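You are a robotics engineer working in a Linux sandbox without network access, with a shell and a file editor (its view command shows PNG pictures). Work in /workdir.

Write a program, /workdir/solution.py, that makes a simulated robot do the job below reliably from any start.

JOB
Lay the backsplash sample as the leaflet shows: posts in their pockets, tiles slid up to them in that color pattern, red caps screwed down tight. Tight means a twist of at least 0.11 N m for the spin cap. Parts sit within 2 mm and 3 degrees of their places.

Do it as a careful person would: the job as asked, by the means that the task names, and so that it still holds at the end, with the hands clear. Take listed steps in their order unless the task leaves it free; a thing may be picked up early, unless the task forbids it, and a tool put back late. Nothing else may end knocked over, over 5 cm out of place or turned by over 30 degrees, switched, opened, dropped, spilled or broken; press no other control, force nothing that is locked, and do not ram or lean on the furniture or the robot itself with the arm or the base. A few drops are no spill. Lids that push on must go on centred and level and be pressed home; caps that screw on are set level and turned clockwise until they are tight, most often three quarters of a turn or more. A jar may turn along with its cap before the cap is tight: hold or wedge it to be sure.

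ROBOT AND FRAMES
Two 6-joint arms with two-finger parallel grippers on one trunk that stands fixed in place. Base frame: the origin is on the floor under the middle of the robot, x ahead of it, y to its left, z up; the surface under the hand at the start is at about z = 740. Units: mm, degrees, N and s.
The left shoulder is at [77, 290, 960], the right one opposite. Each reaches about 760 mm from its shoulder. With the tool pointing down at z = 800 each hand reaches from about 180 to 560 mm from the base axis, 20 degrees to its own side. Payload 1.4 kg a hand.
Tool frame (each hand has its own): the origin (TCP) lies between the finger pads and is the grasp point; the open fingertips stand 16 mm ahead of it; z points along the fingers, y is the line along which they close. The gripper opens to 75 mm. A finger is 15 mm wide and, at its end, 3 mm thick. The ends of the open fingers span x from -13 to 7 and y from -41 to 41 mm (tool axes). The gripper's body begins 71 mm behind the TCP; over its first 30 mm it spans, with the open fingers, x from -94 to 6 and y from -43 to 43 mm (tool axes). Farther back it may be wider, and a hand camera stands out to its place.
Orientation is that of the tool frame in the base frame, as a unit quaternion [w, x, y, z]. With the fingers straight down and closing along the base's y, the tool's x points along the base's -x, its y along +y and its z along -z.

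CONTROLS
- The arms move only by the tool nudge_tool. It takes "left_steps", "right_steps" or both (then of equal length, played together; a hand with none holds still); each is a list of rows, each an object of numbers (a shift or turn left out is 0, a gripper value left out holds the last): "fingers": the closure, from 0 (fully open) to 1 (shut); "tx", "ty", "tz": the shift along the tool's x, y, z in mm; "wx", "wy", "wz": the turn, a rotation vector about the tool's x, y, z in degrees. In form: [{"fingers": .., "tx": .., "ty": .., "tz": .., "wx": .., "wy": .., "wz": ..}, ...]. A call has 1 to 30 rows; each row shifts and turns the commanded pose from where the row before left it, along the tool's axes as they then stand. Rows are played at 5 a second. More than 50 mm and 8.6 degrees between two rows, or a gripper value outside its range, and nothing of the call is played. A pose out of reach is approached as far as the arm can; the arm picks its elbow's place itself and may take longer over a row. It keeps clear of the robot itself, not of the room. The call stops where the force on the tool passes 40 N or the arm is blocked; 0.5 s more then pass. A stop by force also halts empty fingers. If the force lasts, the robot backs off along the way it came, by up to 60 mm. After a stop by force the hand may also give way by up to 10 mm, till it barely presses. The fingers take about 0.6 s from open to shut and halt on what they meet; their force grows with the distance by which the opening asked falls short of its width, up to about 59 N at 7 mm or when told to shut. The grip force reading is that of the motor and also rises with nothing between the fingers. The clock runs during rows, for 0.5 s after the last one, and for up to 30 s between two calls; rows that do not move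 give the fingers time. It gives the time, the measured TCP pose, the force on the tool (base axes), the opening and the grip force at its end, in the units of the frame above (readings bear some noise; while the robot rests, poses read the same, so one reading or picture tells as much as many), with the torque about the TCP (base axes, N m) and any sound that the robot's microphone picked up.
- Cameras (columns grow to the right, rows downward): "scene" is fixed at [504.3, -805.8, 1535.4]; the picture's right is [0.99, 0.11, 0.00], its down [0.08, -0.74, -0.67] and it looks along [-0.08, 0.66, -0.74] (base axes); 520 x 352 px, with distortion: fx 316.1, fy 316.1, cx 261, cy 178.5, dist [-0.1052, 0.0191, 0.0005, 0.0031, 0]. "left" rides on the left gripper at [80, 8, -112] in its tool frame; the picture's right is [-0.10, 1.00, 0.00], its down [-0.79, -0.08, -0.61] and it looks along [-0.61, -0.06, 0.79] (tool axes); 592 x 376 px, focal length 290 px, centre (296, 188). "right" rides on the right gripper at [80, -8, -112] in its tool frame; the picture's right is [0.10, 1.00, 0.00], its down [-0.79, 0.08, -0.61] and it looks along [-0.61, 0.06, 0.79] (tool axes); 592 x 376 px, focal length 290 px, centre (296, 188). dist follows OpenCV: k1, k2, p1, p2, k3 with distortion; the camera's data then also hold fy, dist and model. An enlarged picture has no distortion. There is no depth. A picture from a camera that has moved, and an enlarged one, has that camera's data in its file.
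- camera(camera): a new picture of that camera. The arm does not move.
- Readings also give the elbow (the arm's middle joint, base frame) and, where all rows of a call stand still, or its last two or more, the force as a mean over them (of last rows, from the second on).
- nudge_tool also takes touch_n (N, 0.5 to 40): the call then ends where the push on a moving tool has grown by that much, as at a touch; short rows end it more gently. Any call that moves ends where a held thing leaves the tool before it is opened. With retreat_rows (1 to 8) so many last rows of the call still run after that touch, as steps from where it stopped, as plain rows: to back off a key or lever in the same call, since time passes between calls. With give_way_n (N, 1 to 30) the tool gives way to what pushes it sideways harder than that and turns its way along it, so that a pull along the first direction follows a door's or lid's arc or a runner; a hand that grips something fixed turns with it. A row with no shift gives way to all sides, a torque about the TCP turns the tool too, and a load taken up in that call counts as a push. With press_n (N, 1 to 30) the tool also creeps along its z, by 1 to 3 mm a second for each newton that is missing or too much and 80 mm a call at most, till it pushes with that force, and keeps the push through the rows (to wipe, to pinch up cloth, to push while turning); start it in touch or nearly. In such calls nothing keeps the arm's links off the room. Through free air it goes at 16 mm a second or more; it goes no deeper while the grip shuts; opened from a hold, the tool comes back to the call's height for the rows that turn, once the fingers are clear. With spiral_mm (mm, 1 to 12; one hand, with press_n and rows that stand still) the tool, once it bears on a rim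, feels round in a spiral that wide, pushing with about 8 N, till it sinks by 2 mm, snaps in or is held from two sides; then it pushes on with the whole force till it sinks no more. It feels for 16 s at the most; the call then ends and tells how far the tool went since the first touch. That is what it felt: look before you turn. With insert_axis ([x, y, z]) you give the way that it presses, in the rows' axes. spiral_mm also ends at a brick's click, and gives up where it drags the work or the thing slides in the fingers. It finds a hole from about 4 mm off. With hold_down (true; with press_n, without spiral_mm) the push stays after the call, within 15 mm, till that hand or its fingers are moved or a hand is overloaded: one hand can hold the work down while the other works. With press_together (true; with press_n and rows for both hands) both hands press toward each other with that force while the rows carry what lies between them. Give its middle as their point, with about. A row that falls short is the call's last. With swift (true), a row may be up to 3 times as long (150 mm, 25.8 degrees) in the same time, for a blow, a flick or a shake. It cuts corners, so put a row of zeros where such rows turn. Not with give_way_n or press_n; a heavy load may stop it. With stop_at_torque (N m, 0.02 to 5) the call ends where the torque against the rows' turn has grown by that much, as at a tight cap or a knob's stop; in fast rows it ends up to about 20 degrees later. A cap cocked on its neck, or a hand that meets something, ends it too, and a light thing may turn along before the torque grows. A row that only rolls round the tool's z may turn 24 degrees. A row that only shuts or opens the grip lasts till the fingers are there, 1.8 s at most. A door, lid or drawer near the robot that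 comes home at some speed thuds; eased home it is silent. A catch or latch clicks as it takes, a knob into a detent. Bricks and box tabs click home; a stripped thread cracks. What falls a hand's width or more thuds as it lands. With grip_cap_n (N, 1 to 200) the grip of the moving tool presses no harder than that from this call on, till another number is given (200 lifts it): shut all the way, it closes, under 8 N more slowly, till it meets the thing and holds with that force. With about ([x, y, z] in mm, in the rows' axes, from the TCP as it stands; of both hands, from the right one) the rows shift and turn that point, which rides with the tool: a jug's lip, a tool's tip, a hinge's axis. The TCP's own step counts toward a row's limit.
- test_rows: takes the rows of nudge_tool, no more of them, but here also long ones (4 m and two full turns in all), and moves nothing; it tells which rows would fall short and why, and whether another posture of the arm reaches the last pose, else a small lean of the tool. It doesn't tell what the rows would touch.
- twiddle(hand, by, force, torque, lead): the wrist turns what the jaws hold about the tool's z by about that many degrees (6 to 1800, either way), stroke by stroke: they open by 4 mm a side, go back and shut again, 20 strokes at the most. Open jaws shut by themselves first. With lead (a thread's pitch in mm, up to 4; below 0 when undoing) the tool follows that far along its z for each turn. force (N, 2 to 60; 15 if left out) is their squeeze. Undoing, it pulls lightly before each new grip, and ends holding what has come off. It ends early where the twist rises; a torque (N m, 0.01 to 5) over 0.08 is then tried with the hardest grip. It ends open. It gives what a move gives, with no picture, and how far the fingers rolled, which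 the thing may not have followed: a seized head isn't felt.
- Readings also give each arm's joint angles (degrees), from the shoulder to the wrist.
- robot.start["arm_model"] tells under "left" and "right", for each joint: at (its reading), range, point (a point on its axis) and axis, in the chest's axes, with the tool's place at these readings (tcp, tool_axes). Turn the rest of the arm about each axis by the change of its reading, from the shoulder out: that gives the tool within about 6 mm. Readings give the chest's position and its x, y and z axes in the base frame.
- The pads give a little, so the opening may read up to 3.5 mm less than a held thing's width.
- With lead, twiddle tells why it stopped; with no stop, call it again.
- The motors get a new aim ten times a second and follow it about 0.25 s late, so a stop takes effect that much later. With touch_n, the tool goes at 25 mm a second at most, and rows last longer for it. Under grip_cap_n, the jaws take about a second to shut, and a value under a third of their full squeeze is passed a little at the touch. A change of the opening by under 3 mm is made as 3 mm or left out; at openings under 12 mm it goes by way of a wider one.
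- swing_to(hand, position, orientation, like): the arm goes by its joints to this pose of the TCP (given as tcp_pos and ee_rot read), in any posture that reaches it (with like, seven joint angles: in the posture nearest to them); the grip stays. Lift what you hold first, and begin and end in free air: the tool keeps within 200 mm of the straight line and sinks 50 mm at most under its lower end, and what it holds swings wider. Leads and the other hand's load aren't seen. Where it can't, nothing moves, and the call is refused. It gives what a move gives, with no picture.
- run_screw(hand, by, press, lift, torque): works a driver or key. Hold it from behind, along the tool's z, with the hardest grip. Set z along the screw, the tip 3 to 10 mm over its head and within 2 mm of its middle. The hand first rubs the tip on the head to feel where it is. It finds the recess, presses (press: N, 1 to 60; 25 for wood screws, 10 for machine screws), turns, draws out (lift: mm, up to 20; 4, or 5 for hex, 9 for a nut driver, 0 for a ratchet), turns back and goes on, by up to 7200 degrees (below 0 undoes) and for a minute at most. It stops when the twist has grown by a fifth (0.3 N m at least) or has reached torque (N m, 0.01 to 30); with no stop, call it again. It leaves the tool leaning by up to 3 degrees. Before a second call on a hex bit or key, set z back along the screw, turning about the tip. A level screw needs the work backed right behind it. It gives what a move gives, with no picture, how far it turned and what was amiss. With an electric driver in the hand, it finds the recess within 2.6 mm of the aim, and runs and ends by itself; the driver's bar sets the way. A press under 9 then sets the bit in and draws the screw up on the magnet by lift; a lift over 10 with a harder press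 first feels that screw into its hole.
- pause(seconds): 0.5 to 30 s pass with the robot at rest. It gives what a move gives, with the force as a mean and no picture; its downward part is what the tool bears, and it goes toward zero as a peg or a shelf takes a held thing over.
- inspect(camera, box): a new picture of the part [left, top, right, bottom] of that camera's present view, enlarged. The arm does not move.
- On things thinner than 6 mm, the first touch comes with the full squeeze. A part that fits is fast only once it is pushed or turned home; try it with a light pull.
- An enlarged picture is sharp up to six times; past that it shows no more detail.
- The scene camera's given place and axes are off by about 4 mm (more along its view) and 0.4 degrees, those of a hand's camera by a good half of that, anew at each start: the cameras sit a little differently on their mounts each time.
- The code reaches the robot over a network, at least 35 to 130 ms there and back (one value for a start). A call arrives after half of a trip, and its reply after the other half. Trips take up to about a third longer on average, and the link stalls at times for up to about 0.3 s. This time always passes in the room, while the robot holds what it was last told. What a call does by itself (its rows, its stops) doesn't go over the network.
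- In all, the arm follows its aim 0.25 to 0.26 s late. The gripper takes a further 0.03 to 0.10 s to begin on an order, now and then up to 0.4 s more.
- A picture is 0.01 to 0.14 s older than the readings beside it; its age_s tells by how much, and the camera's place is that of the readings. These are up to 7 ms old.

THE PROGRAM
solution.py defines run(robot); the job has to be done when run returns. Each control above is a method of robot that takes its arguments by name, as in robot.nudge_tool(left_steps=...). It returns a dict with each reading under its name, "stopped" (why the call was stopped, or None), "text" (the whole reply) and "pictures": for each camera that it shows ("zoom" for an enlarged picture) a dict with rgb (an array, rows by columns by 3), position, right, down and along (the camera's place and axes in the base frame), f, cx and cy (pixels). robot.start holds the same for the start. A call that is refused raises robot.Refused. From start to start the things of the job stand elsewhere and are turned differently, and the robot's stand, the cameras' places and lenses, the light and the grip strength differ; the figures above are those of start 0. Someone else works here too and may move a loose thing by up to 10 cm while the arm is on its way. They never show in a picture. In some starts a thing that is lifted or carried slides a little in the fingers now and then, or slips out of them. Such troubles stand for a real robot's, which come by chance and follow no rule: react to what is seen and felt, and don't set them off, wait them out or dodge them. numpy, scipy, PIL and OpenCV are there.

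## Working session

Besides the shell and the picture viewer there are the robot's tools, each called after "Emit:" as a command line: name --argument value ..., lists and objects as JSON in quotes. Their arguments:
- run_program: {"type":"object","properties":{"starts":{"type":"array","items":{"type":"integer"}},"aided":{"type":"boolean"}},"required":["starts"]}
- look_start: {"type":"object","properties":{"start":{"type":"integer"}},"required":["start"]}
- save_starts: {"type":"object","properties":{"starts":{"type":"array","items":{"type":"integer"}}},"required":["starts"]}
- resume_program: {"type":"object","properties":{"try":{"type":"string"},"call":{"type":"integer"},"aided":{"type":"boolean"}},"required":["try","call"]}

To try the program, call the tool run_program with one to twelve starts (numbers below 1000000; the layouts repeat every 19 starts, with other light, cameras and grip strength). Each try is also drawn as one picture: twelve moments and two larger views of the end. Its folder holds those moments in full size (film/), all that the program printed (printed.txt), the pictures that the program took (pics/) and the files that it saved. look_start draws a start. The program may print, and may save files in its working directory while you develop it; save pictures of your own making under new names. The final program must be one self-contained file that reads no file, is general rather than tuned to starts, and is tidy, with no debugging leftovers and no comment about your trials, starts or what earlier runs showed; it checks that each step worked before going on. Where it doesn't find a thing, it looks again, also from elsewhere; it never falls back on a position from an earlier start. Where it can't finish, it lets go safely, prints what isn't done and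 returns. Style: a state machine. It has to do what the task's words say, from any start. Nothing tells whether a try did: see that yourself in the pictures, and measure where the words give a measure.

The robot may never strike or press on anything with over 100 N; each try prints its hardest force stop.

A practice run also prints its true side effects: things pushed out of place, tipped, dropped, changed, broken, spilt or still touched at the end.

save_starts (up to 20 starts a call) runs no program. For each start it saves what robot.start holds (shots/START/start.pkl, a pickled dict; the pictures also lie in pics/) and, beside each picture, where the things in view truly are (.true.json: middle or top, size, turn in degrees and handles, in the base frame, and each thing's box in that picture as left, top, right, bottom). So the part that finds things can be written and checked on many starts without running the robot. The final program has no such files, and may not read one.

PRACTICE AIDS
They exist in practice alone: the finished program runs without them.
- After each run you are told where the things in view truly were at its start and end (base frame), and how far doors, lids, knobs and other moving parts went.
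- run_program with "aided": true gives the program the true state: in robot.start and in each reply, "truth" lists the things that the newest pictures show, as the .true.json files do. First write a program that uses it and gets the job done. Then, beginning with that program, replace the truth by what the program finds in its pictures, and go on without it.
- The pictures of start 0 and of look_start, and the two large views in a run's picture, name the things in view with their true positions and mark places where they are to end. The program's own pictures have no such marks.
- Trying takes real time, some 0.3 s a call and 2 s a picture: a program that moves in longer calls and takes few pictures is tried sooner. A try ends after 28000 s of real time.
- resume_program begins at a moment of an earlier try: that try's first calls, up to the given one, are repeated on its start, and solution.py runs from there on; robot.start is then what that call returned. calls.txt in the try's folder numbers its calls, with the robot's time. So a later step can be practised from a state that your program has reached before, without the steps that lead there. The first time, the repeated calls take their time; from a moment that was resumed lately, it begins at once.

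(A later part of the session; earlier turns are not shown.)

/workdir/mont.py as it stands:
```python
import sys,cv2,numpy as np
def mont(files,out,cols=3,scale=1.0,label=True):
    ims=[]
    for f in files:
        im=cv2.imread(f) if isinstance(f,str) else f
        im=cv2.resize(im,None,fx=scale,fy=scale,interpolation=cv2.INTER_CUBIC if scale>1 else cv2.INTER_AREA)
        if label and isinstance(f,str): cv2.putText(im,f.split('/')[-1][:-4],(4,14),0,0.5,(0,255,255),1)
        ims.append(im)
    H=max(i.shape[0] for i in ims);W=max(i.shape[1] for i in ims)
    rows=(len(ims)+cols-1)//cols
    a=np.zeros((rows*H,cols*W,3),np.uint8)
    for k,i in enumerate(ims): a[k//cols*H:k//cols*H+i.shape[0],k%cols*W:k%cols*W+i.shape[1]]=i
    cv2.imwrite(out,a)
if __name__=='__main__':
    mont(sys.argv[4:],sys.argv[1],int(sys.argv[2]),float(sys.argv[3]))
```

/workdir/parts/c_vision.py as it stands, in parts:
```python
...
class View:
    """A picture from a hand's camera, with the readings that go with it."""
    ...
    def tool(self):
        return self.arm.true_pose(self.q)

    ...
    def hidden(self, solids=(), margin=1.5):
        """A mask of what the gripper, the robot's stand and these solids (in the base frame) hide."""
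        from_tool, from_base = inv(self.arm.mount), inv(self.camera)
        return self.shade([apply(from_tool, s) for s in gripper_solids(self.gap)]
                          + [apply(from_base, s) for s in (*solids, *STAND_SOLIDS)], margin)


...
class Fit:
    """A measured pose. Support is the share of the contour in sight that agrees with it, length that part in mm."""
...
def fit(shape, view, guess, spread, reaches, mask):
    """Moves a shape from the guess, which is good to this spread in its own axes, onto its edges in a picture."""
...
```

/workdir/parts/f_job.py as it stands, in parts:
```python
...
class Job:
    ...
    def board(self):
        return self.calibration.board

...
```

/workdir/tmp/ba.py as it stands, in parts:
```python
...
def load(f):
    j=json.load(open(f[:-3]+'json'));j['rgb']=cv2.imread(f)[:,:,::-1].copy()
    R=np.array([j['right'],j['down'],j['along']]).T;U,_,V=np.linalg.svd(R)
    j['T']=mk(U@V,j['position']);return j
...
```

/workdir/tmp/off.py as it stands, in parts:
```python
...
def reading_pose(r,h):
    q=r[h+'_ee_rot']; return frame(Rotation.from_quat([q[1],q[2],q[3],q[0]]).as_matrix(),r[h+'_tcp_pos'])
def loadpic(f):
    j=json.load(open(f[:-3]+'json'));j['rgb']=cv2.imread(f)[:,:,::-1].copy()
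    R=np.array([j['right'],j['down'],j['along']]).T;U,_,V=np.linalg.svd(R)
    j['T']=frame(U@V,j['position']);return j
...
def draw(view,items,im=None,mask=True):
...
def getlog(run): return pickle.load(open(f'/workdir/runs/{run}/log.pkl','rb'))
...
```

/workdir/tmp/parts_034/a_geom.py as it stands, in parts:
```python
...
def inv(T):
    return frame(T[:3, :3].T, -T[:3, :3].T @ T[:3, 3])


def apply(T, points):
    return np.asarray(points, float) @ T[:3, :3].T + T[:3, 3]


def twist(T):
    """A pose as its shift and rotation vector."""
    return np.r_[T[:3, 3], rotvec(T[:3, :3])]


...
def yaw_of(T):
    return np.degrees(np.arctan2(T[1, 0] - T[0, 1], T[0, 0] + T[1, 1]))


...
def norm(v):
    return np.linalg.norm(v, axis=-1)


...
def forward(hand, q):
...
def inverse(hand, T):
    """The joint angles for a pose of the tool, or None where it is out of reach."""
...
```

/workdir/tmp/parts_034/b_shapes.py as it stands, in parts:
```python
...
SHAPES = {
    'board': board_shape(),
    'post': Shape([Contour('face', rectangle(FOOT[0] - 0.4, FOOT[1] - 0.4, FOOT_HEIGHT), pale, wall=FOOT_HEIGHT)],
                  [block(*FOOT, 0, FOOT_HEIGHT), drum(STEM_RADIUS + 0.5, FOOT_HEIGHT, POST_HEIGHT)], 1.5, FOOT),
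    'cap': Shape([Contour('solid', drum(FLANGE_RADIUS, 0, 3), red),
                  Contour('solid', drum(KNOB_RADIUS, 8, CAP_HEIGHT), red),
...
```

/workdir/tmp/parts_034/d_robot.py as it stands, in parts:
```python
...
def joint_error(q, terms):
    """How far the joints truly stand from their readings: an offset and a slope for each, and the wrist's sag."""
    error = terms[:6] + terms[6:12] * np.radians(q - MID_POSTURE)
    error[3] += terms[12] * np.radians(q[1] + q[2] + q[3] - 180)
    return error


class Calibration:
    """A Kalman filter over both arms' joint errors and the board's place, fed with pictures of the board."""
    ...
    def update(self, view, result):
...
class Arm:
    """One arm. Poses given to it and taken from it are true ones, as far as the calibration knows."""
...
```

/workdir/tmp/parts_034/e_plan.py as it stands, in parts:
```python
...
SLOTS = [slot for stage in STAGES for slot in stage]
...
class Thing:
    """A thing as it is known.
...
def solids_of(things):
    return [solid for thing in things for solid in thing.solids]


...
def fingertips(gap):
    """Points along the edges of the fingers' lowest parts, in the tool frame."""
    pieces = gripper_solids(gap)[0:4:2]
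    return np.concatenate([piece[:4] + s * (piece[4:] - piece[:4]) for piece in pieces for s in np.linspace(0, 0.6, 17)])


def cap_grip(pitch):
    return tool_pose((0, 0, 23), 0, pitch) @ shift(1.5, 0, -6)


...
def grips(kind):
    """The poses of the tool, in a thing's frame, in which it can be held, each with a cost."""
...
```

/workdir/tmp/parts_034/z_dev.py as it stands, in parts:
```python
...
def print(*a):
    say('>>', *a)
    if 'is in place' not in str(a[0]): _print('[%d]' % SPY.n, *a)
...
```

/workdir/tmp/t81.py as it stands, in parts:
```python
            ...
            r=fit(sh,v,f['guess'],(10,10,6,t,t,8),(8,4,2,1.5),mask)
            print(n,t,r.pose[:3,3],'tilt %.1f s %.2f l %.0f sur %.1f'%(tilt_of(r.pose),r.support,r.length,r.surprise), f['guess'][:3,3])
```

Emit:
run_program --starts '[198,195,200]' --aided true

```text
start 198: the program ran to its end; ended at 926 s after 623 calls; force stops 0; side effects: none; picture: runs/036_start198/film.png
truly, at the start (base frame, mm): tile backer board middle [470.0, -111.0, 749.0], turned 103.0 degrees; green long tile middle [647.0, -446.0, 758.0], turned -88.0 degrees; white long tile middle [606.0, 233.0, 758.0], turned -87.0 degrees; green long tile middle [526.0, 228.0, 758.0], turned -87.0 degrees; white half tile middle [567.0, -449.0, 758.0], turned -88.0 degrees; blue half tile middle [487.0, -453.0, 758.0], turned -88.0 degrees; leveling post middle [436.0, 213.0, 764.0], turned 175.0 degrees; leveling post middle [377.0, -524.0, 762.0], turned 24.0 degrees; spin cap middle [346.0, 198.0, 760.0], turned -176.0 degrees; spin cap middle [371.0, -377.0, 759.0], turned -110.0 degrees; right tile board middle [532.0, -451.0, 747.0], turned -88.0 degrees; left tile board middle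 [491.0, 226.0, 747.0], turned -87.0 degrees; cold handle middle [594.0, 700.0, 787.0], turned -90.0 degrees
truly, at the end (base frame, mm): tile backer board middle [470.0, -111.0, 749.0], turned 103.0 degrees; green long tile middle [496.0, -105.0, 758.0], turned 103.0 degrees; white long tile middle [428.0, -42.0, 758.0], turned -77.0 degrees; green long tile middle [461.0, -191.0, 758.0], turned -78.0 degrees; white half tile middle [521.0, -218.0, 758.0], turned -77.0 degrees; blue half tile middle [471.0, 7.0, 758.0], turned -77.0 degrees; leveling post middle [454.0, -36.0, 768.0], turned -79.0 degrees; leveling post middle [487.0, -185.0, 768.0], turned 100.0 degrees; spin cap middle [454.0, -36.0, 776.0], turned -173.0 degrees; spin cap middle [487.0, -185.0, 776.0], turned 44.0 degrees; right tile board middle [532.0, -451.0, 747.0], turned -88.0 degrees; left tile board middle [491.0, 226.0, 747.0], turned -87.0 degrees; cold handle middle [594.0, 700.0, 787.0], turned -90.0 degrees
[23] No post is where it was seen.
[622] The sample is laid and both caps are tight.
front middle g -0.0 -0.3 z4.0 y0.0; rear right whi 0.3 -1.0 z4.0 y0.0; rear left gree 0.5 0.4 z4.0 y-1.0; front left whi -1.1 0.8 z4.0 y0.0; front right bl 0.2 -1.1 z4.0 y0.0; right post 0.3 -1.3 z14.0 y-2.0; left post 0.5 0.1 z14.0 y-3.0; right cap 0.3 -1.3 z22.0 ; left cap 0.5 0.1 z22.0 
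standoffs 0.3 -0.1 -0.2 1.2 -0.8

start 195: the program ran to its end; ended at 818 s after 535 calls; force stops 0; side effects: none; picture: runs/036_start195/film.png
truly, at the start (base frame, mm): tile backer board middle [402.0, -184.0, 749.0], turned 89.0 degrees; green long tile middle [507.0, -482.0, 758.0], turned -88.0 degrees; white long tile middle [489.0, 165.0, 758.0], turned -89.0 degrees; green long tile middle [409.0, 163.0, 758.0], turned -89.0 degrees; white half tile middle [427.0, -485.0, 758.0], turned -88.0 degrees; blue half tile middle [347.0, -488.0, 758.0], turned -88.0 degrees; leveling post middle [293.0, 198.0, 764.0], turned -110.0 degrees; leveling post middle [276.0, -530.0, 764.0], turned -88.0 degrees; spin cap middle [337.0, 121.0, 760.0], turned 116.0 degrees; spin cap middle [420.0, -558.0, 760.0], turned -94.0 degrees; left tile board middle [374.0, 163.0, 747.0], turned -89.0 degrees; right tile board middle [392.0, -486.0, 747.0], turned -88.0 degrees
truly, at the end (base frame, mm): tile backer board middle [402.0, -184.0, 749.0], turned 89.0 degrees; green long tile middle [428.0, -184.0, 758.0], turned 89.0 degrees; white long tile middle [375.0, -107.0, 758.0], turned -91.0 degrees; green long tile middle [373.0, -260.0, 758.0], turned -91.0 degrees; white half tile middle [426.0, -299.0, 758.0], turned 89.0 degrees; blue half tile middle [430.0, -70.0, 758.0], turned 89.0 degrees; leveling post middle [403.0, -107.0, 768.0], turned -93.0 degrees; leveling post middle [401.0, -260.0, 768.0], turned 88.0 degrees; spin cap middle [401.0, -260.0, 776.0], turned -123.0 degrees; spin cap middle [403.0, -107.0, 776.0], turned 76.0 degrees; right tile board middle [392.0, -486.0, 747.0], turned -88.0 degrees; left tile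 board middle [374.0, 163.0, 747.0], turned -89.0 degrees
[534] The sample is laid and both caps are tight.
front middle g 0.5 0.4 z4.0 y0.0; rear right whi 0.1 1.9 z4.0 y0.0; rear left gree -0.1 1.3 z4.0 y0.0; front left whi 0.0 0.4 z4.0 y0.0; front right bl -0.1 0.4 z4.0 y0.0; right post 0.6 0.3 z14.0 y-2.0; left post 0.4 -0.3 z14.0 y-1.0; left cap 0.4 -0.3 z22.0 ; right cap 0.6 0.3 z22.0 
standoffs 0.3 -0.3 -0.3 0.9 0.0

start 200: the program ran to its end; ended at 1049 s after 730 calls; force stops 0; side effects: none; picture: runs/036_start200/film.png
truly, at the start (base frame, mm): tile backer board middle [545.0, -120.0, 749.0], turned 91.0 degrees; green long tile middle [600.0, -473.0, 758.0], turned -98.0 degrees; white long tile middle [653.0, 188.0, 758.0], turned -92.0 degrees; green long tile middle [573.0, 191.0, 758.0], turned -92.0 degrees; white half tile middle [521.0, -462.0, 758.0], turned -98.0 degrees; blue half tile middle [441.0, -452.0, 758.0], turned -98.0 degrees; leveling post middle [442.0, 277.0, 764.0], turned 15.0 degrees; leveling post middle [354.0, -421.0, 764.0], turned 127.0 degrees; spin cap middle [506.0, 271.0, 760.0], turned 156.0 degrees; spin cap middle [457.0, -537.0, 760.0], turned -176.0 degrees; left tile board middle [538.0, 193.0, 747.0], turned -92.0 degrees; right tile board middle [486.0, -458.0, 747.0], turned -98.0 degrees
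truly, at the end (base frame, mm): tile backer board middle [545.0, -120.0, 749.0], turned 91.0 degrees; green long tile middle [572.0, -119.0, 758.0], turned 91.0 degrees; white long tile middle [517.0, -44.0, 758.0], turned -90.0 degrees; green long tile middle [520.0, -197.0, 758.0], turned -89.0 degrees; white half tile middle [574.0, -234.0, 758.0], turned -89.0 degrees; blue half tile middle [570.0, -5.0, 758.0], turned 92.0 degrees; leveling post middle [544.0, -43.0, 768.0], turned -91.0 degrees; spin cap middle [544.0, -43.0, 776.0], turned 81.0 degrees; spin cap middle [547.0, -196.0, 776.0], turned -4.0 degrees; right tile board middle [486.0, -458.0, 747.0], turned -98.0 degrees; cold handle middle [594.0, 700.0, 787.0], turned -90.0 degrees; left tile board middle [538.0, 193.0, 747.0], turned -92.0 degrees
[81] The right post does not sit as it should.
[597] Setback in SCREW: the fingers closed to 35.9 mm on the cap.
[622] Setback in SCREW: the right hand stays 9 mm from its aim.
[729] The sample is laid and both caps are tight.
front middle g 0.5 -0.6 z4.0 y0.0; rear right whi 0.1 0.3 z4.0 y-1.0; rear left gree -0.2 -0.1 z4.0 y0.0; front left whi 0.1 -0.6 z4.0 y0.0; front right bl -0.1 -0.6 z4.0 y1.0; right post 0.6 -0.3 z14.0 y-2.0; right cap 0.6 -0.3 z22.0 ; left cap 0.4 -0.7 z22.0 
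standoffs 0.7 -0.5 0.7 0.7 0.4
```

```bash
cd /workdir/tmp; cat > rp.py <<'E'
# views of a final-build run, with the calibration of a dev run on the same start
from off import *
def setup(dev,at=None):
    S=pickle.load(open(f'/workdir/runs/{dev}/snaps.pkl','rb'));n=max(k for k in S if at is None or k<=at);s=S[n][1]
    cal=Calibration();cal.__dict__.update(s['cal']);arms={}
    for d in s['arms']:
        a=Arm.__new__(Arm);a.__dict__.update(d);a.calibration=cal;arms[a.hand]=a
    return cal,arms
def given_mount(dev,h):
    L=getlog(dev);last=None
    files=[f for f in sorted(glob.glob(f'/workdir/runs/{dev}/pics/*.png')) if '/000_' not in f];k=0
    for l in L['log']:
        if 'left_tcp_pos' in l['r']: last=l['r']
        if l['name'] in('camera','inspect'):
            f=files[k];k+=1
            if l['args']['camera']==h and l['name']=='camera': return inv(reading_pose(last,h))@loadpic(f)['T']
def fview(run,name,arm,M,gap):
    j=loadpic(f'/workdir/runs/{run}/pics/{name}.png');arm.q=inverse(arm.hand,j['T']@inv(M));arm.gap=gap
    return View(j,arm)
E
cat > t82.py <<'E'
from rp import *
dev='036_start198';cal,arms=setup(dev,330);M=given_mount(dev,'right');B=cal.board.copy();print(B[:2,3],yaw_of(B))
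placed=[Thing(s.kind,B@s.home) for s in SLOTS if s.kind!='cap' and not(s.row==-1 and s.x==0)]
out=[]
for name in ['347_right','377_right','385_right','389_right','394_right','402_right']:
    held=name[:3] not in('347','402')
    v=fview('035_start198',name,arms['right'],M,49 if held else 0 if name[:3]=='402' else 75)
    also=[Thing('green long tile',v.tool@inv(grips('green long tile')[0][0]))] if held else []
    mask=v.hidden(solids_of(placed+also));sh=SHAPES['board']
    a=fit(sh,v,B,(6,6,6,2,2,2),(8,4,2,1),mask);b=fit(sh,v,B,(12,12,8,2,2,3),(18,12,8,4,2,1),mask)
    for r in (a,b): print(name,twist(inv(B)@r.pose),'s %.2f l %.0f'%(r.support,r.length),np.sqrt(np.diag(np.linalg.inv(r.information))))
    im=draw(v,[('board',Fit(B,0,0,None))],mask=False);cv2.drawContours(im,cv2.findContours(mask,cv2.RETR_LIST,cv2.CHAIN_APPROX_NONE)[0],-1,(255,0,255),1);cv2.putText(im,name,(4,14),0,.5,(0,255,255),1);out.append(im)
mont(out,'m.png',2,1.1)
E
python3 t82.py; grep -n "route front middle" -A22 ../runs/036_start198/log.txt | cut -c1-200 | head -70
```

```text
[472.28 -97.55] 104.16856774485015
347_right [ 0.82 -1.86  0.49  0.76 -0.46 -0.06] s 1.00 l 260 [0.35 0.2  0.4  0.31 0.19 0.14]
347_right [ 0.76 -1.77  0.48  0.65 -0.43 -0.06] s 0.98 l 236 [0.33 0.21 0.4  0.32 0.19 0.14]
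377_right [ 0.    1.84 -1.7   0.02 -0.17  0.13] s 1.00 l 164 [6.   1.8  1.76 1.82 0.21 0.21]
377_right [ 2.09  2.2  -1.26 -0.38 -0.24  0.05] s 0.96 l 176 [1.23 1.8  1.84 1.85 0.21 0.22]
385_right [ 2.35  1.58 -0.58 -0.42 -0.23 -0.05] s 0.90 l 152 [1.11 1.43 1.28 1.24 0.2  0.22]
385_right [50.58  4.7  -5.2   1.16 -2.63 -3.53] s 0.61 l 136 [0.82 0.45 0.43 0.3  0.24 0.34]
389_right [-0.01  0.73 -2.36  1.02 -0.28  0.14] s 0.96 l 188 [6.   0.18 0.21 0.23 0.23 0.25]
389_right [46.2   4.05  0.71 -1.75  0.93  1.97] s 0.53 l 164 [0.45 0.42 0.29 0.22 0.24 0.35]
394_right [ 0.86  0.37  0.25 -0.21  0.74  1.59] s 0.81 l 120 [5.76 2.06 1.68 1.73 0.25 0.31]
394_right [12.02  5.58 -1.6  -1.09 -2.75 -3.73] s 0.73 l 108 [0.98 1.13 1.73 1.36 0.29 0.4 ]
402_right [ 0.85 -0.33  0.07 -0.1  -0.57  0.17] s 0.98 l 212 [1.96 1.64 0.93 0.86 0.68 0.71]
402_right [ 0.88 -0.3   0.07 -0.11 -0.56  0.16] s 0.98 l 212 [2.18 1.82 0.97 0.91 0.76 0.79]
136:[290 409s] route front middle green long tile from [ 656.1 -428.7  750.2] cost 6.83 draw 105
137-[290 409s] APPROACH right
138-[293 418s] DRAW_NEARER right
139-[293 418s]  shove right 0.00 tilt 38.16
140-[296 423s]  track green l [-0.4  0.1 -2.1  0.6 -0.1 -0.1] s1.00 l321 s1.00 l321 s1.00 l321
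141:[302 434s] route front middle green long tile from [ 552.9 -436.1  751.1] cost 1.20 right grip [-10.1   0.   18.8] pitch -18 
142-[302 434s] APPROACH right
143-[305 439s] GRASP right
144-[308 442s]  track green l [ 0.4 -0.1 -0.2  0.2  0.4  0.1] s1.00 l351 s1.00 l351 s1.00 l351
145-[311 446s] PUT right
146-[315 457s]  track green l [-0.9 -1.  -3.4  0.3  2.9  0.3] s0.73 l231 s0.78 l249 s0.83 l270
147-[316 457s]  board [-0.2  0.4 -0.2  0.2 -0.1  0.1] s1.00 l212
148-[320 461s]  track green l [ 1.  -0.3 -1.3 -0.2 -0.3  0. ] s0.86 l276 s0.86 l276 s0.86 l276
149-[321 461s]  board [ 0.1  0.6  0.6 -0.4 -0.1 -0.2] s0.84 l184
150-[326 465s]  track green l [-0.  -0.  -0.1 -0.1  0.1 -0. ] s0.85 l273 s0.84 l270 s0.85 l273
151-[327 465s]  board [ 2.8  0.   0.6 -0.5  0.2  0. ] s0.77 l184
152-[330 467s]  track green l [ 0.1  0.   0.2  0.4 -0.2  0.1] s0.83 l267 s0.83 l267 s0.83 l267
153-[331 467s]  board [ 0.2  0.5  0.4 -0.5  0.2  0.1] s0.84 l188
154-[336 471s]  track green l [ 0.  -0.  -0.1  0.   0.1  0. ] s0.76 l243 s0.76 l243 s0.76 l243
155-[337 471s]  board [ 0.5  0.4  1.1 -0.5  0.2  0.1] s0.80 l180
156-[343 482s] CHECK right
157-[346 487s]  board [ 0.7  0.4  0.4 -0.1 -0.2  0.1] s1.00 l216
158-[347 487s]  track green l [-0.2  0.3 -0.8 -0.9  0.1 -0.4] s0.67 l255 s0.67 l255 s0.97 l369 s0.72 l276 s0.96 l366 s0.98 l372 s0.68 l258 s0.95 l363 s0.96 l366 s0.69 l261 s0.65 l249 s0.68 l258
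159-[347 487s]  MEASURE front middle green long tile [ -0.2 -21.7  -0.8  -0.9   0.1  -0.4]
160-[347 487s] SLIDE right
161-[347 487s]  shove right 0.00 tilt 16.00
162-[350 492s]  board [ 0.   0.8  0.8  0.1 -0.4  0.2] s1.00 l96
163-[356 500s] CHECK right
```

View /workdir/tmp/m.png

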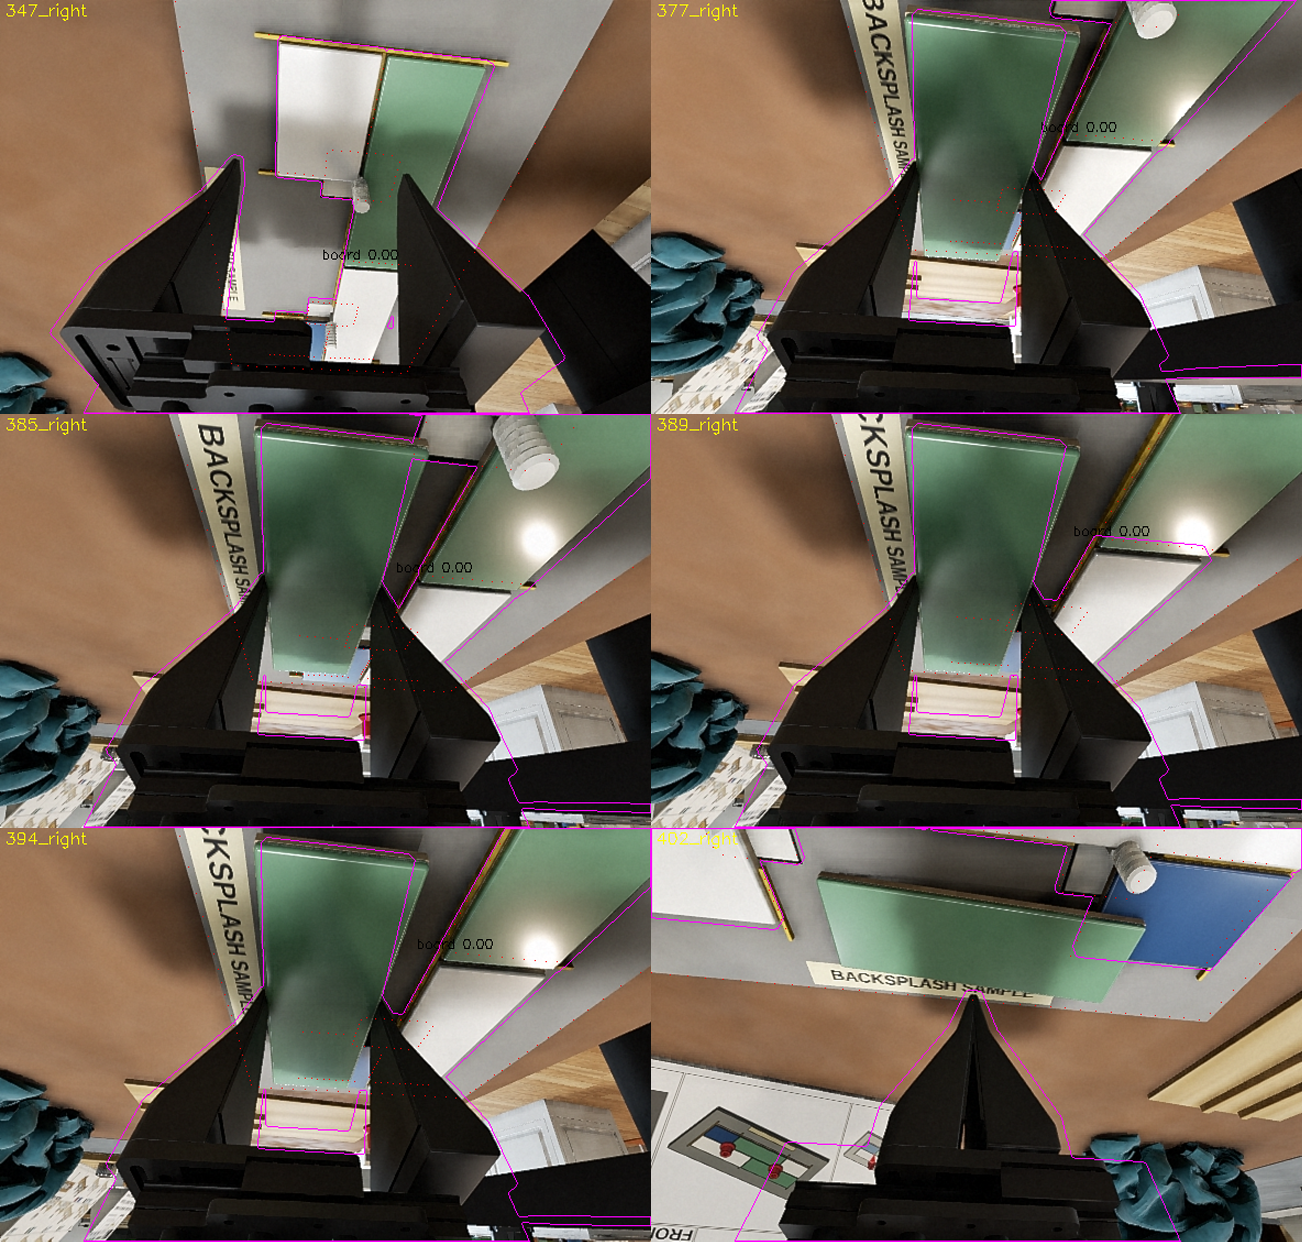

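```bash
cd /workdir/runs/035_start203/pics; python3 /workdir/mont.py /workdir/tmp/m.png 3 0.75 591_right.png 593_zoom.png 603_right.png 606_right.png 609_right.png 612_right.png 615_right.png 619_right.png 622_right.png; grep -n "" ../calls.txt | sed -n 535,552p
```

```text
535:535 793.5 s nudge_tool
536:536 796.8 s nudge_tool
537:537 797.6 s swing_to
538:538 797.7 s camera
539:539 799.0 s nudge_tool
540:540 799.2 s inspect
541:541 800.3 s nudge_tool
542:542 801.7 s nudge_tool
543:543 802.8 s nudge_tool
544:544 805.4 s nudge_tool
545:545 807.5 s nudge_tool
546:546 808.8 s nudge_tool
547:547 810.2 s nudge_tool
548:548 815.9 s nudge_tool
549:549 816.7 s swing_to
550:550 816.9 s camera
551:551 820.6 s nudge_tool
552:552 821.4 s swing_to
```

View /workdir/tmp/m.png

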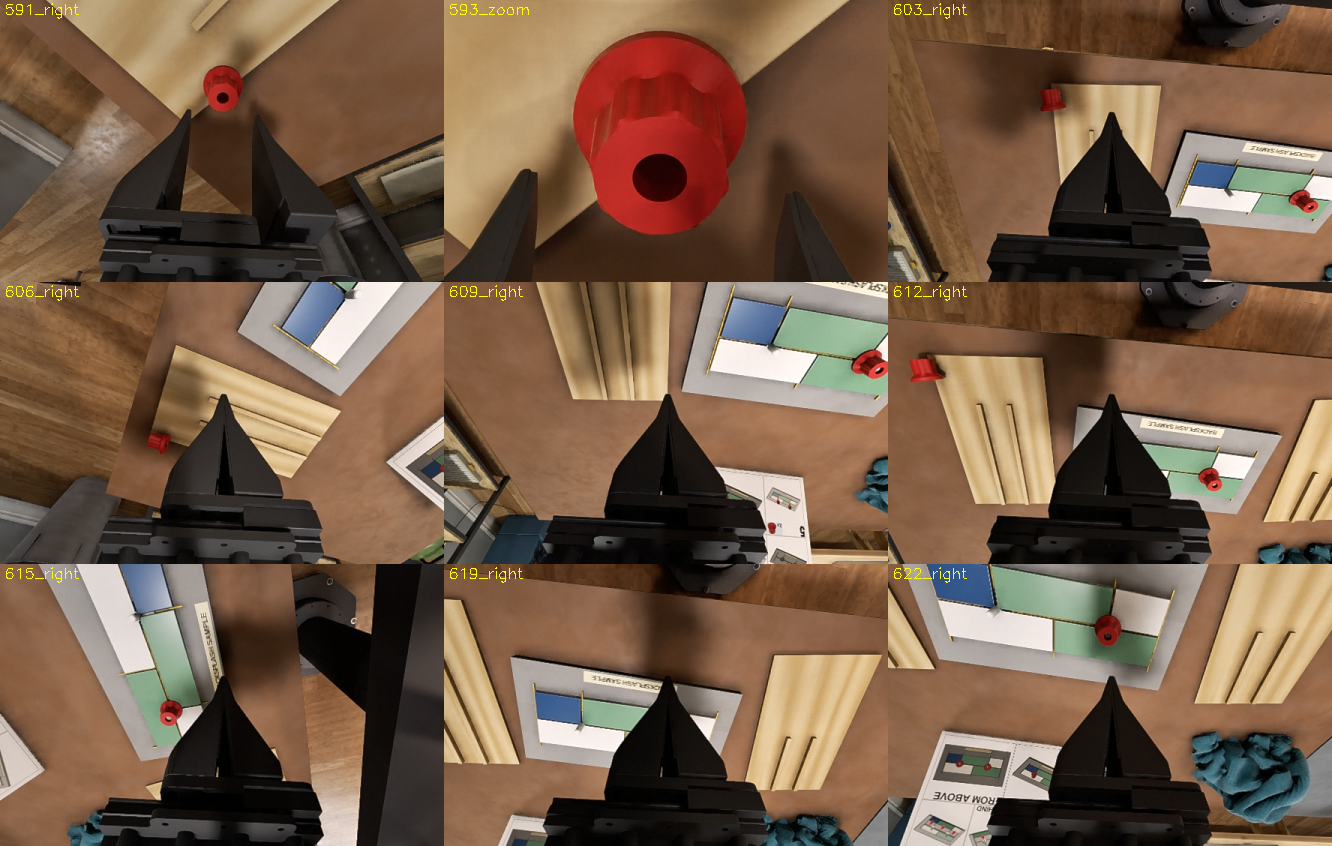

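```bash
cd /workdir/tmp; cat > t83.py <<'E'
from off import *
for d in sorted(glob.glob('../runs/02[3-9]_*')+glob.glob('../runs/03*')):
    run=os.path.basename(d)
    if not os.path.exists(d+'/snaps.pkl'): continue
    try: L=getlog(run);S=pickle.load(open(d+'/snaps.pkl','rb'))
    except Exception: continue
    F=L['fits'];msg=[]
    for a,b in zip(F,F[1:]):
        if b['kind']=='board' and tuple(b['spread'])==(12,12,8,2,2,3):
            ra,rb=a['res'],b['res']
            if rb['support']>ra['support']+0.15 or ra['support']<0.45:
                msg.append('%d: %.2f/%d -> %.2f/%d %s'%(b['views'][0]['n'],ra['support'],ra['length'],rb['support'],rb['length'],np.round(twist(inv(b['guess'])@rb['pose'])[:3],0)))
    st=np.array([S[n][1]['cal']['state'][26:] for n in sorted(S)][1:])
    if not len(st): continue
    j=norm(np.diff(st[:,:2],axis=0)).max() if len(st)>1 else 0
    if msg or j>6: print(run,'jump %.1f'%j,msg)
E
python3 t83.py
```

```text
023_start52 jump 8.5 []
024_start56 jump 2.3 ['380: 0.73/108 -> 1.00/124 [-0.  1. -1.]']
025_start62 jump 1.4 ['301: 0.79/108 -> 1.00/136 [-0.  3. -2.]']
025_start68 jump 3.8 ['129: 0.48/156 -> 0.92/284 [-11.  14.   5.]']
026_start85 jump 17.1 []
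027_start113 jump 3.4 ['389: 0.71/108 -> 0.91/128 [-0. -1.  1.]']
030_start131 jump 2.4 ['214: 0.55/152 -> 0.96/176 [ 2. -0. -1.]']
030_start137 jump 6.2 []
031_start144 jump 3.1 ['190: 0.46/152 -> 0.91/276 [-12.  15.   5.]']
031_start147 jump 1.8 ['273: 0.79/104 -> 1.00/124 [ 0.  3. -1.]']
034_start176 jump 12.5 []
034_start188 jump 4.4 ['67: 0.56/448 -> 0.92/732 [11. -9.  3.]']
034_start194 jump 6.6 []
```

```bash
cd /workdir; grep -n "route right cap" -A60 runs/036_start200/log.txt | cut -c1-190 | head -75
```

```text
223:[530 754s] route right cap from [494.8 276.3 741. ] cost 7.73 left grip [-1.5  0.  29. ] pitch 0 ASIDE
224-[530 754s] APPROACH right
225-[535 764s] GRASP left
226-[537 766s]  track cap [-2.  -0.6  1.3  0.7 -1.4 -2. ] s0.95 l152 s0.95 l152 s0.96 l152
227-[543 774s] PUT left
228-[546 778s]  track cap [ 0.2  0.9  0.4  0.7 -1.4  1.4] s0.86 l104 s0.86 l104 s0.86 l102
229-[547 778s]  board [-1.9  1.4 -2.  -0.1 -0.2  0. ] s1.00 l172
230-[551 782s]  track cap [-0.5 -0.2  0.6 -0.4  0.1  1. ] s0.85 l102 s0.86 l104 s0.88 l105
231-[552 782s]  board [-1.7  1.2 -1.4  0.  -0.1  0.2] s0.93 l156
232:[556 787s] route right cap from [452.9   7.6 754. ] cost 2.08 right grip [-3.9  0.  27.8] pitch -25 
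233-[556 787s] APPROACH left
234-[561 798s] GRASP right
235-[563 800s]  track cap [-1.8 -0.8  2.1  0.5 -1.7 -0.4] s0.91 l166 s0.91 l166 s0.90 l165
236-[569 808s] PUT right
237-[572 812s]  track cap [ 0.4 -1.1  0.1  0.9 -0.7 -1. ] s0.89 l126 s0.89 l126 s0.88 l124
238-[573 812s]  board [-0.5 -0.4  0.2  0.1 -0.1 -0.2] s1.00 l220
239-[578 816s]  track cap [-0.4  0.1  0.3  0.2  0.2 -0.1] s0.88 l126 s0.87 l124 s0.87 l124
240-[579 816s]  board [-0.4  0.1  0.1  0.2 -0.1 -0.1] s1.00 l212
241-[582 818s]  track cap [-0.   0.   0.   0.3  0.  -0. ] s0.91 l129 s0.92 l130 s0.89 l128
242-[583 818s]  board [-0.5 -0.4  0.5 -0.  -0.2 -0.1] s1.00 l212
243-[587 825s] CHECK right
244-[590 828s]  board [ 0.3  0.3 -0.2 -0.  -0.4  0. ] s0.94 l264
245-[591 828s]  track cap [-0.8 -0.1  1.  -1.1 -1.1 -0.4] s0.79 l144 s0.79 l144 s0.79 l144
246-[591 828s]  MEASURE right cap [-0.8 -0.1 10.  -1.1 -1.1 -0.4]
247-[591 828s] SCREW right
248-[591 828s]  strokes right tilt 25.00 90 -30
249-[594 832s]  board [ 0.7 -0.5 -0.3  0.1 -0.3  0.1] s1.00 l224
250-[595 832s]  track cap [-0.2 -0.4 -0.8  1.4 -0.1 -1.5] s0.86 l160 s0.86 l160 s0.86 l160
251-[597 837s] >> Setback in SCREW: the fingers closed to 35.9 mm on the cap.
252-[597 837s] RECOVER right
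253-[601 842s] CHECK right
254-[604 846s]  board [ 1.2  0.4  0.3  0.1 -0.4  0.2] s0.98 l252
255-[605 846s]  track cap [ 0.5 -0.4 -0.2 -0.2 -0.   0.4] s0.84 l153 s0.84 l153 s0.84 l153
256-[605 846s]  MEASURE right cap [-0.3 -0.5  9.9 -1.4 -1.1 -0. ]
257-[605 846s] SCREW right
258-[605 846s]  strokes right tilt 25.00 90 -30
259-[608 850s]  board [-0.  -0.6 -0.5  0.1 -0.3 -0. ] s1.00 l228
260-[609 850s]  track cap [-0.6 -0.4 -0.5  1.5 -0.1 -1.6] s0.87 l159 s0.87 l159 s0.87 l159
261-[622 872s] >> Setback in SCREW: the right hand stays 9 mm from its aim.
262-[622 872s] RECOVER right
263-[626 876s] CHECK right
264-[629 880s]  board [ 0.3  0.1  0.6  0.1 -0.5  0.1] s0.97 l256
265-[630 880s]  track cap [ 0.9  0.3 -0.8 -0.3 -0.1  0.2] s0.86 l156 s0.85 l154 s0.84 l153
266-[630 880s]  MEASURE right cap [ 0.6 -0.2  9.1 -1.7 -1.2  0.2]
267-[630 880s] SCREW right
268-[630 880s]  strokes right tilt 25.00 90 -30
269-[633 885s]  board [-0.4 -0.5 -0.8  0.1 -0.3 -0. ] s1.00 l228
270-[634 885s]  track cap [-1.3  1.2 -1.5  2.1  0.2 -1.4] s0.84 l154 s0.84 l154 s0.84 l154
271-[714 1032s]  board [ 0.2  0.5  0.2  0.1 -0.4  0.1] s0.95 l248
272-[715 1032s]  track cap [ 0.5 -0.5  1.  -1.7 -1.   0.8] s0.83 l152 s0.83 l152 s0.83 l152 s0.84 l153 s0.84 l153 s0.84 l153 s0.16 l30 s0.24 l46 s0.82 l148
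273-[715 1032s]  MEASURE right cap [ 0.5 -0.5  1.  -1.7 -1.   0.8]
274-[715 1032s] REVIEW right
275-[718 1036s]  board [ 0.1 -0.5  0.6  0.  -0.3  0. ] s1.00 l228
276-[719 1036s]  track white l [-0.9  0.5 -0.3 -0.7 -0.1 -0.6] s1.00 l333 s1.00 l333 s1.00 l333 s1.00 l333 s1.00 l333 s1.00 l333
277-[719 1036s]  MEASURE rear right white long tile [-0.1  0.5 -0.3 -0.6  0.  -0.6]
278-[722 1040s]  board [ 0.6 -0.   1.1  0.  -0.2  0.1] s1.00 l348
279-[723 1040s]  track white l [-0.8  0.4 -0.4 -0.8 -0.  -0.8] s1.00 l342 s1.00 l342 s1.00 l342 s1.00 l342 s1.00 l342 s1.00 l342
280-[723 1040s]  MEASURE rear right white long tile [ 0.   0.4 -0.4 -0.7  0.2 -0.8]
281-[723 1040s]  STANDOFF rear right white long tile 0.70
282-[726 1044s]  board [-1.1  0.2 -0.3  0.2 -0.3 -0. ] s1.00 l228
283-[727 1044s]  track blue ha [-1.9 -1.1 -0.4  1.1 -1.2  1.6] s0.95 l165 s0.95 l165 s0.95 l165 s0.95 l165 s0.95 l165 s0.98 l171
284-[727 1044s]  MEASURE front right blue half tile [-1.8 -0.9 -0.4  2.4 -1.4  2.2]
285-[727 1044s]  STANDOFF front right blue half tile 0.40
286-[727 1044s] >> The right cap is in place.
287-[727 1044s] FINISH right
288-[729 1049s] >> The sample is laid and both caps are tight.
289-[730 1049s] TRUTH front middle g 0.5 -0.6 z4.0 y0.0; rear right whi 0.1 0.3 z4.0 y-1.0; rear left gree -0.2 -0.1 z4.0 y0.0; front left whi 0.1 -0.6 z4.0 y0.0; front right bl -0.1 -0.6 z4
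```

```bash
cd /workdir/runs/035_start195/pics; ls *.png | awk -F_ '$1>300 && $1<440' | tr '\n' ' '; grep -h DROP /workdir/runs/032_*/printed.txt | grep -E "cap|post" | cut -c1-200; grep -l "Not done" /workdir/runs/032_*/printed.txt
```

```text
304_right.png 305_zoom.png 309_right.png 318_right.png 319_zoom.png 322_right.png 324_zoom.png 334_right.png 337_right.png 341_zoom.png 348_zoom.png 353_zoom.png 358_zoom.png 371_right.png 373_zoom.png 375_zoom.png 382_zoom.png 383_right.png 388_zoom.png 389_right.png 397_right.png 398_zoom.png 401_right.png 410_right.png 411_zoom.png 415_right.png 418_zoom.png 425_zoom.png 426_right.png 429_zoom.png 430_right.png 437_right.png 438_zoom.png [34] DROP post row 11 of 18 tcp [274 -59 839] ([291.0, 27.0, 772.0], [34.0, 44.0, 36.0], {'tilt': 0})
[81] DROP post row 13 of 15 tcp [ 357 -150  836] ([380.0, -182.0, 772.0], [34.0, 44.0, 36.0], {'tilt': 0})
[473] DROP cap row 13 of 18 tcp [339 128 845] ([337.0, 58.0, 757.0], [38.0, 38.0, 29.0], {'tilt': 102})
[43] DROP post row 5 of 12 tcp [412  80 835] ([358.0, 118.0, 758.0], [34.0, 44.0, 36.0], {'tilt': 0})
[98] DROP post row 6 of 15 tcp [ 535 -384  835] ([518.0, -483.0, 753.0], [34.0, 44.0, 36.0], {'tilt': 122})
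[33] DROP post row 5 of 17 tcp [333 147 844] ([312.0, 184.0, 764.0], [34.0, 44.0, 36.0], {'tilt': 0})
[413] DROP cap row 8 of 32 tcp [349  57 841] ([357.0, 28.0, 754.0], [38.0, 38.0, 29.0], {'tilt': 180})
[65] DROP post row 13 of 22 tcp [ 424 -295  835] ([437.0, -329.0, 780.0], [34.0, 44.0, 36.0], {'tilt': 0})
[34] DROP post row 12 of 20 tcp [ 410 -475  835] ([364.0, -509.0, 772.0], [34.0, 44.0, 36.0], {'tilt': 20})
[62] DROP post row 22 of 28 tcp [424 144 848] ([402.0, 151.0, 764.0], [34.0, 44.0, 36.0], {'tilt': 0})
[476] DROP cap row 17 of 26 tcp [451 120 837] ([438.0, 134.0, 766.0], [38.0, 38.0, 29.0], {'tilt': 20})
[34] DROP post row 6 of 16 tcp [ 453 -421  836] ([417.0, -489.0, 764.0], [34.0, 44.0, 36.0], {'tilt': 0})
[81] DROP post row 13 of 25 tcp [436  93 833] ([445.0, 107.0, 758.0], [34.0, 44.0, 36.0], {'tilt': 0})
[464] DROP cap row 6 of 17 tcp [400 139 846] ([380.0, 168.0, 760.0], [38.0, 38.0, 29.0], {'tilt': 0})
[36] DROP post row 18 of 25 tcp [513 132 835] ([514.0, 196.0, 758.0], [34.0, 44.0, 36.0], {'tilt': 0})
[87] DROP post row 6 of 11 tcp [ 539 -139  835] ([532.0, -228.0, 758.0], [34.0, 44.0, 36.0], {'tilt': 0})
[516] DROP cap row 26 of 25 tcp [ 506 -345  838] ([538.0, -345.0, 760.0], [38.0, 38.0, 29.0], {'tilt': 135})
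/workdir/runs/032_start155/printed.txt
/workdir/runs/032_start156/printed.txt
/workdir/runs/032_start157/printed.txt
/workdir/runs/032_start158/printed.txt
/workdir/runs/032_start162/printed.txt
```

```bash
cd /workdir/tmp; cat > t84.py <<'E'
from off import *
L=getlog('036_start200')
S=pickle.load(open('/workdir/runs/036_start200/snaps.pkl','rb'));st=S[591][1]['cal']['state'];cal=Calibration();cal.state=st;B=cal.board
for l in L['log']:
    if 594<=l['n']<=645 and 'right_tcp_pos' in l['r'] and l['name'] not in('camera','inspect'):
        r=l['r'];q=inverse('right',reading_pose(r,'right'));T=inv(B)@forward('right',q+joint_error(q,st[13:26]))
        tips=apply(T,fingertips(30.))
        print(l['n'],l['name'][:5],len(l['args'].get('right_steps',[])),'tip',apply(T,(-1.5,0,6))-(76.4,0,0),'low %.1f'%tips[:,2].min(),'gap',r['right_finger_gap'],'F',r['right_wrist_force'],'Mz',r['right_moment'][2],'q',np.round(q))
for p in (0,-10,-18,-25,12,22): print(p,apply(cap_grip(p),fingertips(26.))[:,2].min())
E
python3 t84.py; cd /workdir/runs/035_start195/pics; python3 /workdir/mont.py /workdir/tmp/m.png 3 0.75 324_zoom.png 334_right.png 337_right.png 341_zoom.png 348_zoom.png 353_zoom.png 358_zoom.png 371_right.png 373_zoom.png
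```

```text
596 nudge 4 tip [-0.11 -0.31 40.27] low 27.8 gap 43.9 F [1.5, 0.0, 0.8] Mz 0.0 q [26. 66. 43. 58. 20. 59.]
597 nudge 6 tip [-0.5  -0.12 33.13] low 20.7 gap 35.9 F [-5.8, -1.7, -0.3] Mz 0.04 q [26. 66. 45. 56. 20. 59.]
598 nudge 3 tip [-0.5  -0.22 33.13] low 20.6 gap 35.9 F [-5.8, -1.9, 1.4] Mz 0.0 q [26. 66. 44. 56. 20. 59.]
599 nudge 2 tip [ 0.08 -0.64 33.59] low 21.1 gap 35.9 F [0.1, -0.2, 0.9] Mz -0.01 q [26. 66. 44. 56. 20. 59.]
600 nudge 2 tip [-0.02 -0.22 32.32] low 19.8 gap 45.8 F [3.0, 1.5, -0.2] Mz -0.02 q [26. 66. 44. 56. 20. 59.]
601 nudge 4 tip [-1.06  1.3  72.02] low 59.4 gap 45.8 F [-2.7, -1.4, -0.9] Mz 0.02 q [26. 65. 37. 65. 20. 59.]
602 nudge 14 tip [-17.41  28.58  69.52] low 57.7 gap 74.8 F [4.8, 2.9, 0.0] Mz 0.03 q [29. 56. 56. 52. -1. -1.]
603 swing 0 tip [-17.5   28.69  69.32] low 57.5 gap 74.8 F [1.5, 1.2, -0.4] Mz -0.01 q [29. 56. 56. 52. -1. -1.]
606 nudge 14 tip [ 1.39  0.37 68.5 ] low 56.1 gap 43.7 F [1.4, 1.3, 1.5] Mz -0.04 q [26. 65. 39. 62. 20. 59.]
607 swing 0 tip [ 1.29  0.37 68.4 ] low 56.0 gap 43.7 F [2.2, 1.9, 0.5] Mz -0.03 q [26. 65. 39. 62. 20. 59.]
610 nudge 4 tip [ 0.1  -1.12 41.54] low 29.1 gap 43.7 F [-0.2, 1.8, 1.8] Mz -0.02 q [26. 66. 43. 58. 20. 59.]
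611 nudge 6 tip [-0.43 -0.25 37.56] low 25.0 gap 26.7 F [2.8, 1.4, 2.7] Mz -0.05 q [26. 66. 43. 57. 21. 59.]
612 nudge 9 tip [ 0.72  1.62 38.94] low 26.5 gap 26.7 F [2.8, 1.5, 2.1] Mz 0.06 q [29. 55. 66. 32. -1. -2.]
613 nudge 10 tip [ 2.02  1.3  37.21] low 24.8 gap 26.7 F [-2.8, -2.4, 1.1] Mz 0.02 q [ 32.  65.  46.  54. -24. -63.]
614 nudge 2 tip [ 1.64  1.13 37.91] low 25.5 gap 26.7 F [0.8, 0.6, 0.1] Mz 0.01 q [ 32.  65.  46.  55. -23. -63.]
615 nudge 2 tip [ 1.94  1.31 37.82] low 25.4 gap 43.7 F [-0.4, -0.6, -0.2] Mz -0.05 q [ 32.  65.  46.  55. -23. -63.]
616 nudge 17 tip [-0.19 -1.87 37.91] low 25.4 gap 43.7 F [-6.3, -2.6, -0.1] Mz -0.07 q [26. 66. 44. 56. 21. 59.]
617 nudge 2 tip [ 1.34 -1.61 37.9 ] low 25.5 gap 43.7 F [4.7, 1.9, 0.5] Mz -0.01 q [26. 67. 42. 58. 20. 59.]
618 nudge 2 tip [-0.64 -0.83 36.44] low 23.9 gap 43.7 F [4.3, 3.4, -0.8] Mz -0.01 q [26. 66. 43. 57. 21. 59.]
619 nudge 2 tip [ 1.4  -1.35 42.9 ] low 30.4 gap 43.7 F [0.7, 0.7, -1.1] Mz 0.02 q [26. 65. 44. 57. 21. 59.]
620 nudge 2 tip [-0.79 -2.61 42.58] low 30.0 gap 43.7 F [-3.6, -1.8, 0.5] Mz 0.0 q [26. 65. 44. 57. 20. 59.]
621 nudge 2 tip [ 0.42  0.53 36.32] low 23.8 gap 43.7 F [-5.7, -2.4, -0.7] Mz -0.01 q [26. 66. 43. 57. 20. 59.]
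622 nudge 2 tip [ 0.63 -5.89 47.63] low 35.0 gap 43.7 F [-2.9, -1.1, -1.6] Mz -0.01 q [26. 66. 42. 58. 20. 59.]
623 nudge 3 tip [ 0.54 -5.99 47.73] low 35.1 gap 43.7 F [-3.3, -1.1, -0.2] Mz -0.04 q [26. 66. 42. 58. 20. 59.]
624 nudge 2 tip [ 1.62 -5.51 47.62] low 35.0 gap 43.7 F [-3.0, -1.6, -0.4] Mz -0.03 q [26. 66. 42. 58. 20. 59.]
625 nudge 2 tip [ 1.32 -5.71 47.62] low 35.0 gap 53.6 F [-3.6, -1.7, -0.3] Mz -0.02 q [26. 66. 42. 58. 20. 59.]
626 nudge 4 tip [ 1.34 -7.51 76.26] low 63.6 gap 53.6 F [0.9, -0.4, 0.4] Mz -0.03 q [26. 67. 34. 65. 20. 59.]
627 nudge 13 tip [-16.4   28.56  68.51] low 56.7 gap 74.8 F [1.5, 1.3, -0.8] Mz 0.0 q [29. 56. 56. 52. -1. -1.]
628 swing 0 tip [-16.59  28.56  68.71] low 56.9 gap 74.8 F [4.2, 2.2, 1.0] Mz 0.0 q [29. 56. 56. 52. -1. -1.]
631 nudge 14 tip [ 0.62  1.62 65.36] low 52.9 gap 43.7 F [1.8, 0.7, 0.5] Mz -0.03 q [26. 64. 40. 62. 20. 59.]
632 swing 0 tip [ 0.43  1.73 64.97] low 52.5 gap 43.7 F [-6.6, -3.1, 0.2] Mz 0.0 q [26. 64. 41. 62. 20. 59.]
635 nudge 4 tip [-0.57  1.23 37.56] low 25.1 gap 43.7 F [0.7, 0.8, 0.3] Mz -0.05 q [26. 66. 45. 56. 20. 59.]
636 nudge 6 tip [-1.55 -0.03 35.79] low 23.3 gap 26.7 F [2.7, 0.1, 4.7] Mz -0.05 q [26. 65. 45. 56. 21. 59.]
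637 nudge 9 tip [-0.23  3.43 36.9 ] low 24.4 gap 26.7 F [1.7, 0.2, 2.8] Mz 0.05 q [29. 54. 68. 31. -1. -2.]
638 nudge 10 tip [ 2.07  2.98 35.99] low 23.6 gap 26.7 F [1.3, 0.7, 2.1] Mz 0.05 q [ 33.  64.  49.  53. -23. -62.]
639 nudge 2 tip [ 2.07  3.26 36.5 ] low 24.1 gap 26.7 F [0.9, 1.0, 1.2] Mz 0.04 q [ 33.  64.  49.  53. -23. -62.]
640 nudge 2 tip [ 2.17  3.36 36.41] low 24.0 gap 43.7 F [0.8, 0.0, -0.2] Mz -0.01 q [ 33.  64.  49.  53. -23. -62.]
641 nudge 17 tip [-0.68 -0.08 38.11] low 25.6 gap 43.7 F [-5.3, -1.7, -0.2] Mz 0.0 q [26. 65. 47. 55. 20. 59.]
642 nudge 2 tip [ 1.01  0.59 38.1 ] low 25.5 gap 43.7 F [-4.6, -1.4, 0.8] Mz -0.01 q [26. 65. 47. 55. 20. 59.]
643 nudge 6 tip [-0.5  -0.35 35.8 ] low 23.4 gap 26.7 F [-2.3, -1.6, 1.4] Mz -0.02 q [26. 66. 44. 56. 20. 59.]
644 nudge 9 tip [ 0.63  2.21 37.05] low 24.6 gap 26.7 F [4.4, 1.9, 2.2] Mz 0.08 q [29. 55. 67. 31. -1. -2.]
645 nudge 10 tip [ 1.55  2.38 35.48] low 23.0 gap 26.7 F [-4.9, -2.3, 1.4] Mz 0.05 q [ 32.  64.  49.  52. -24. -62.]
0 12.8
-10 11.652599586773501
-18 10.981596075977329
-25 10.586023609170926
12 13.542231094264976
22 13.058600972394792
```

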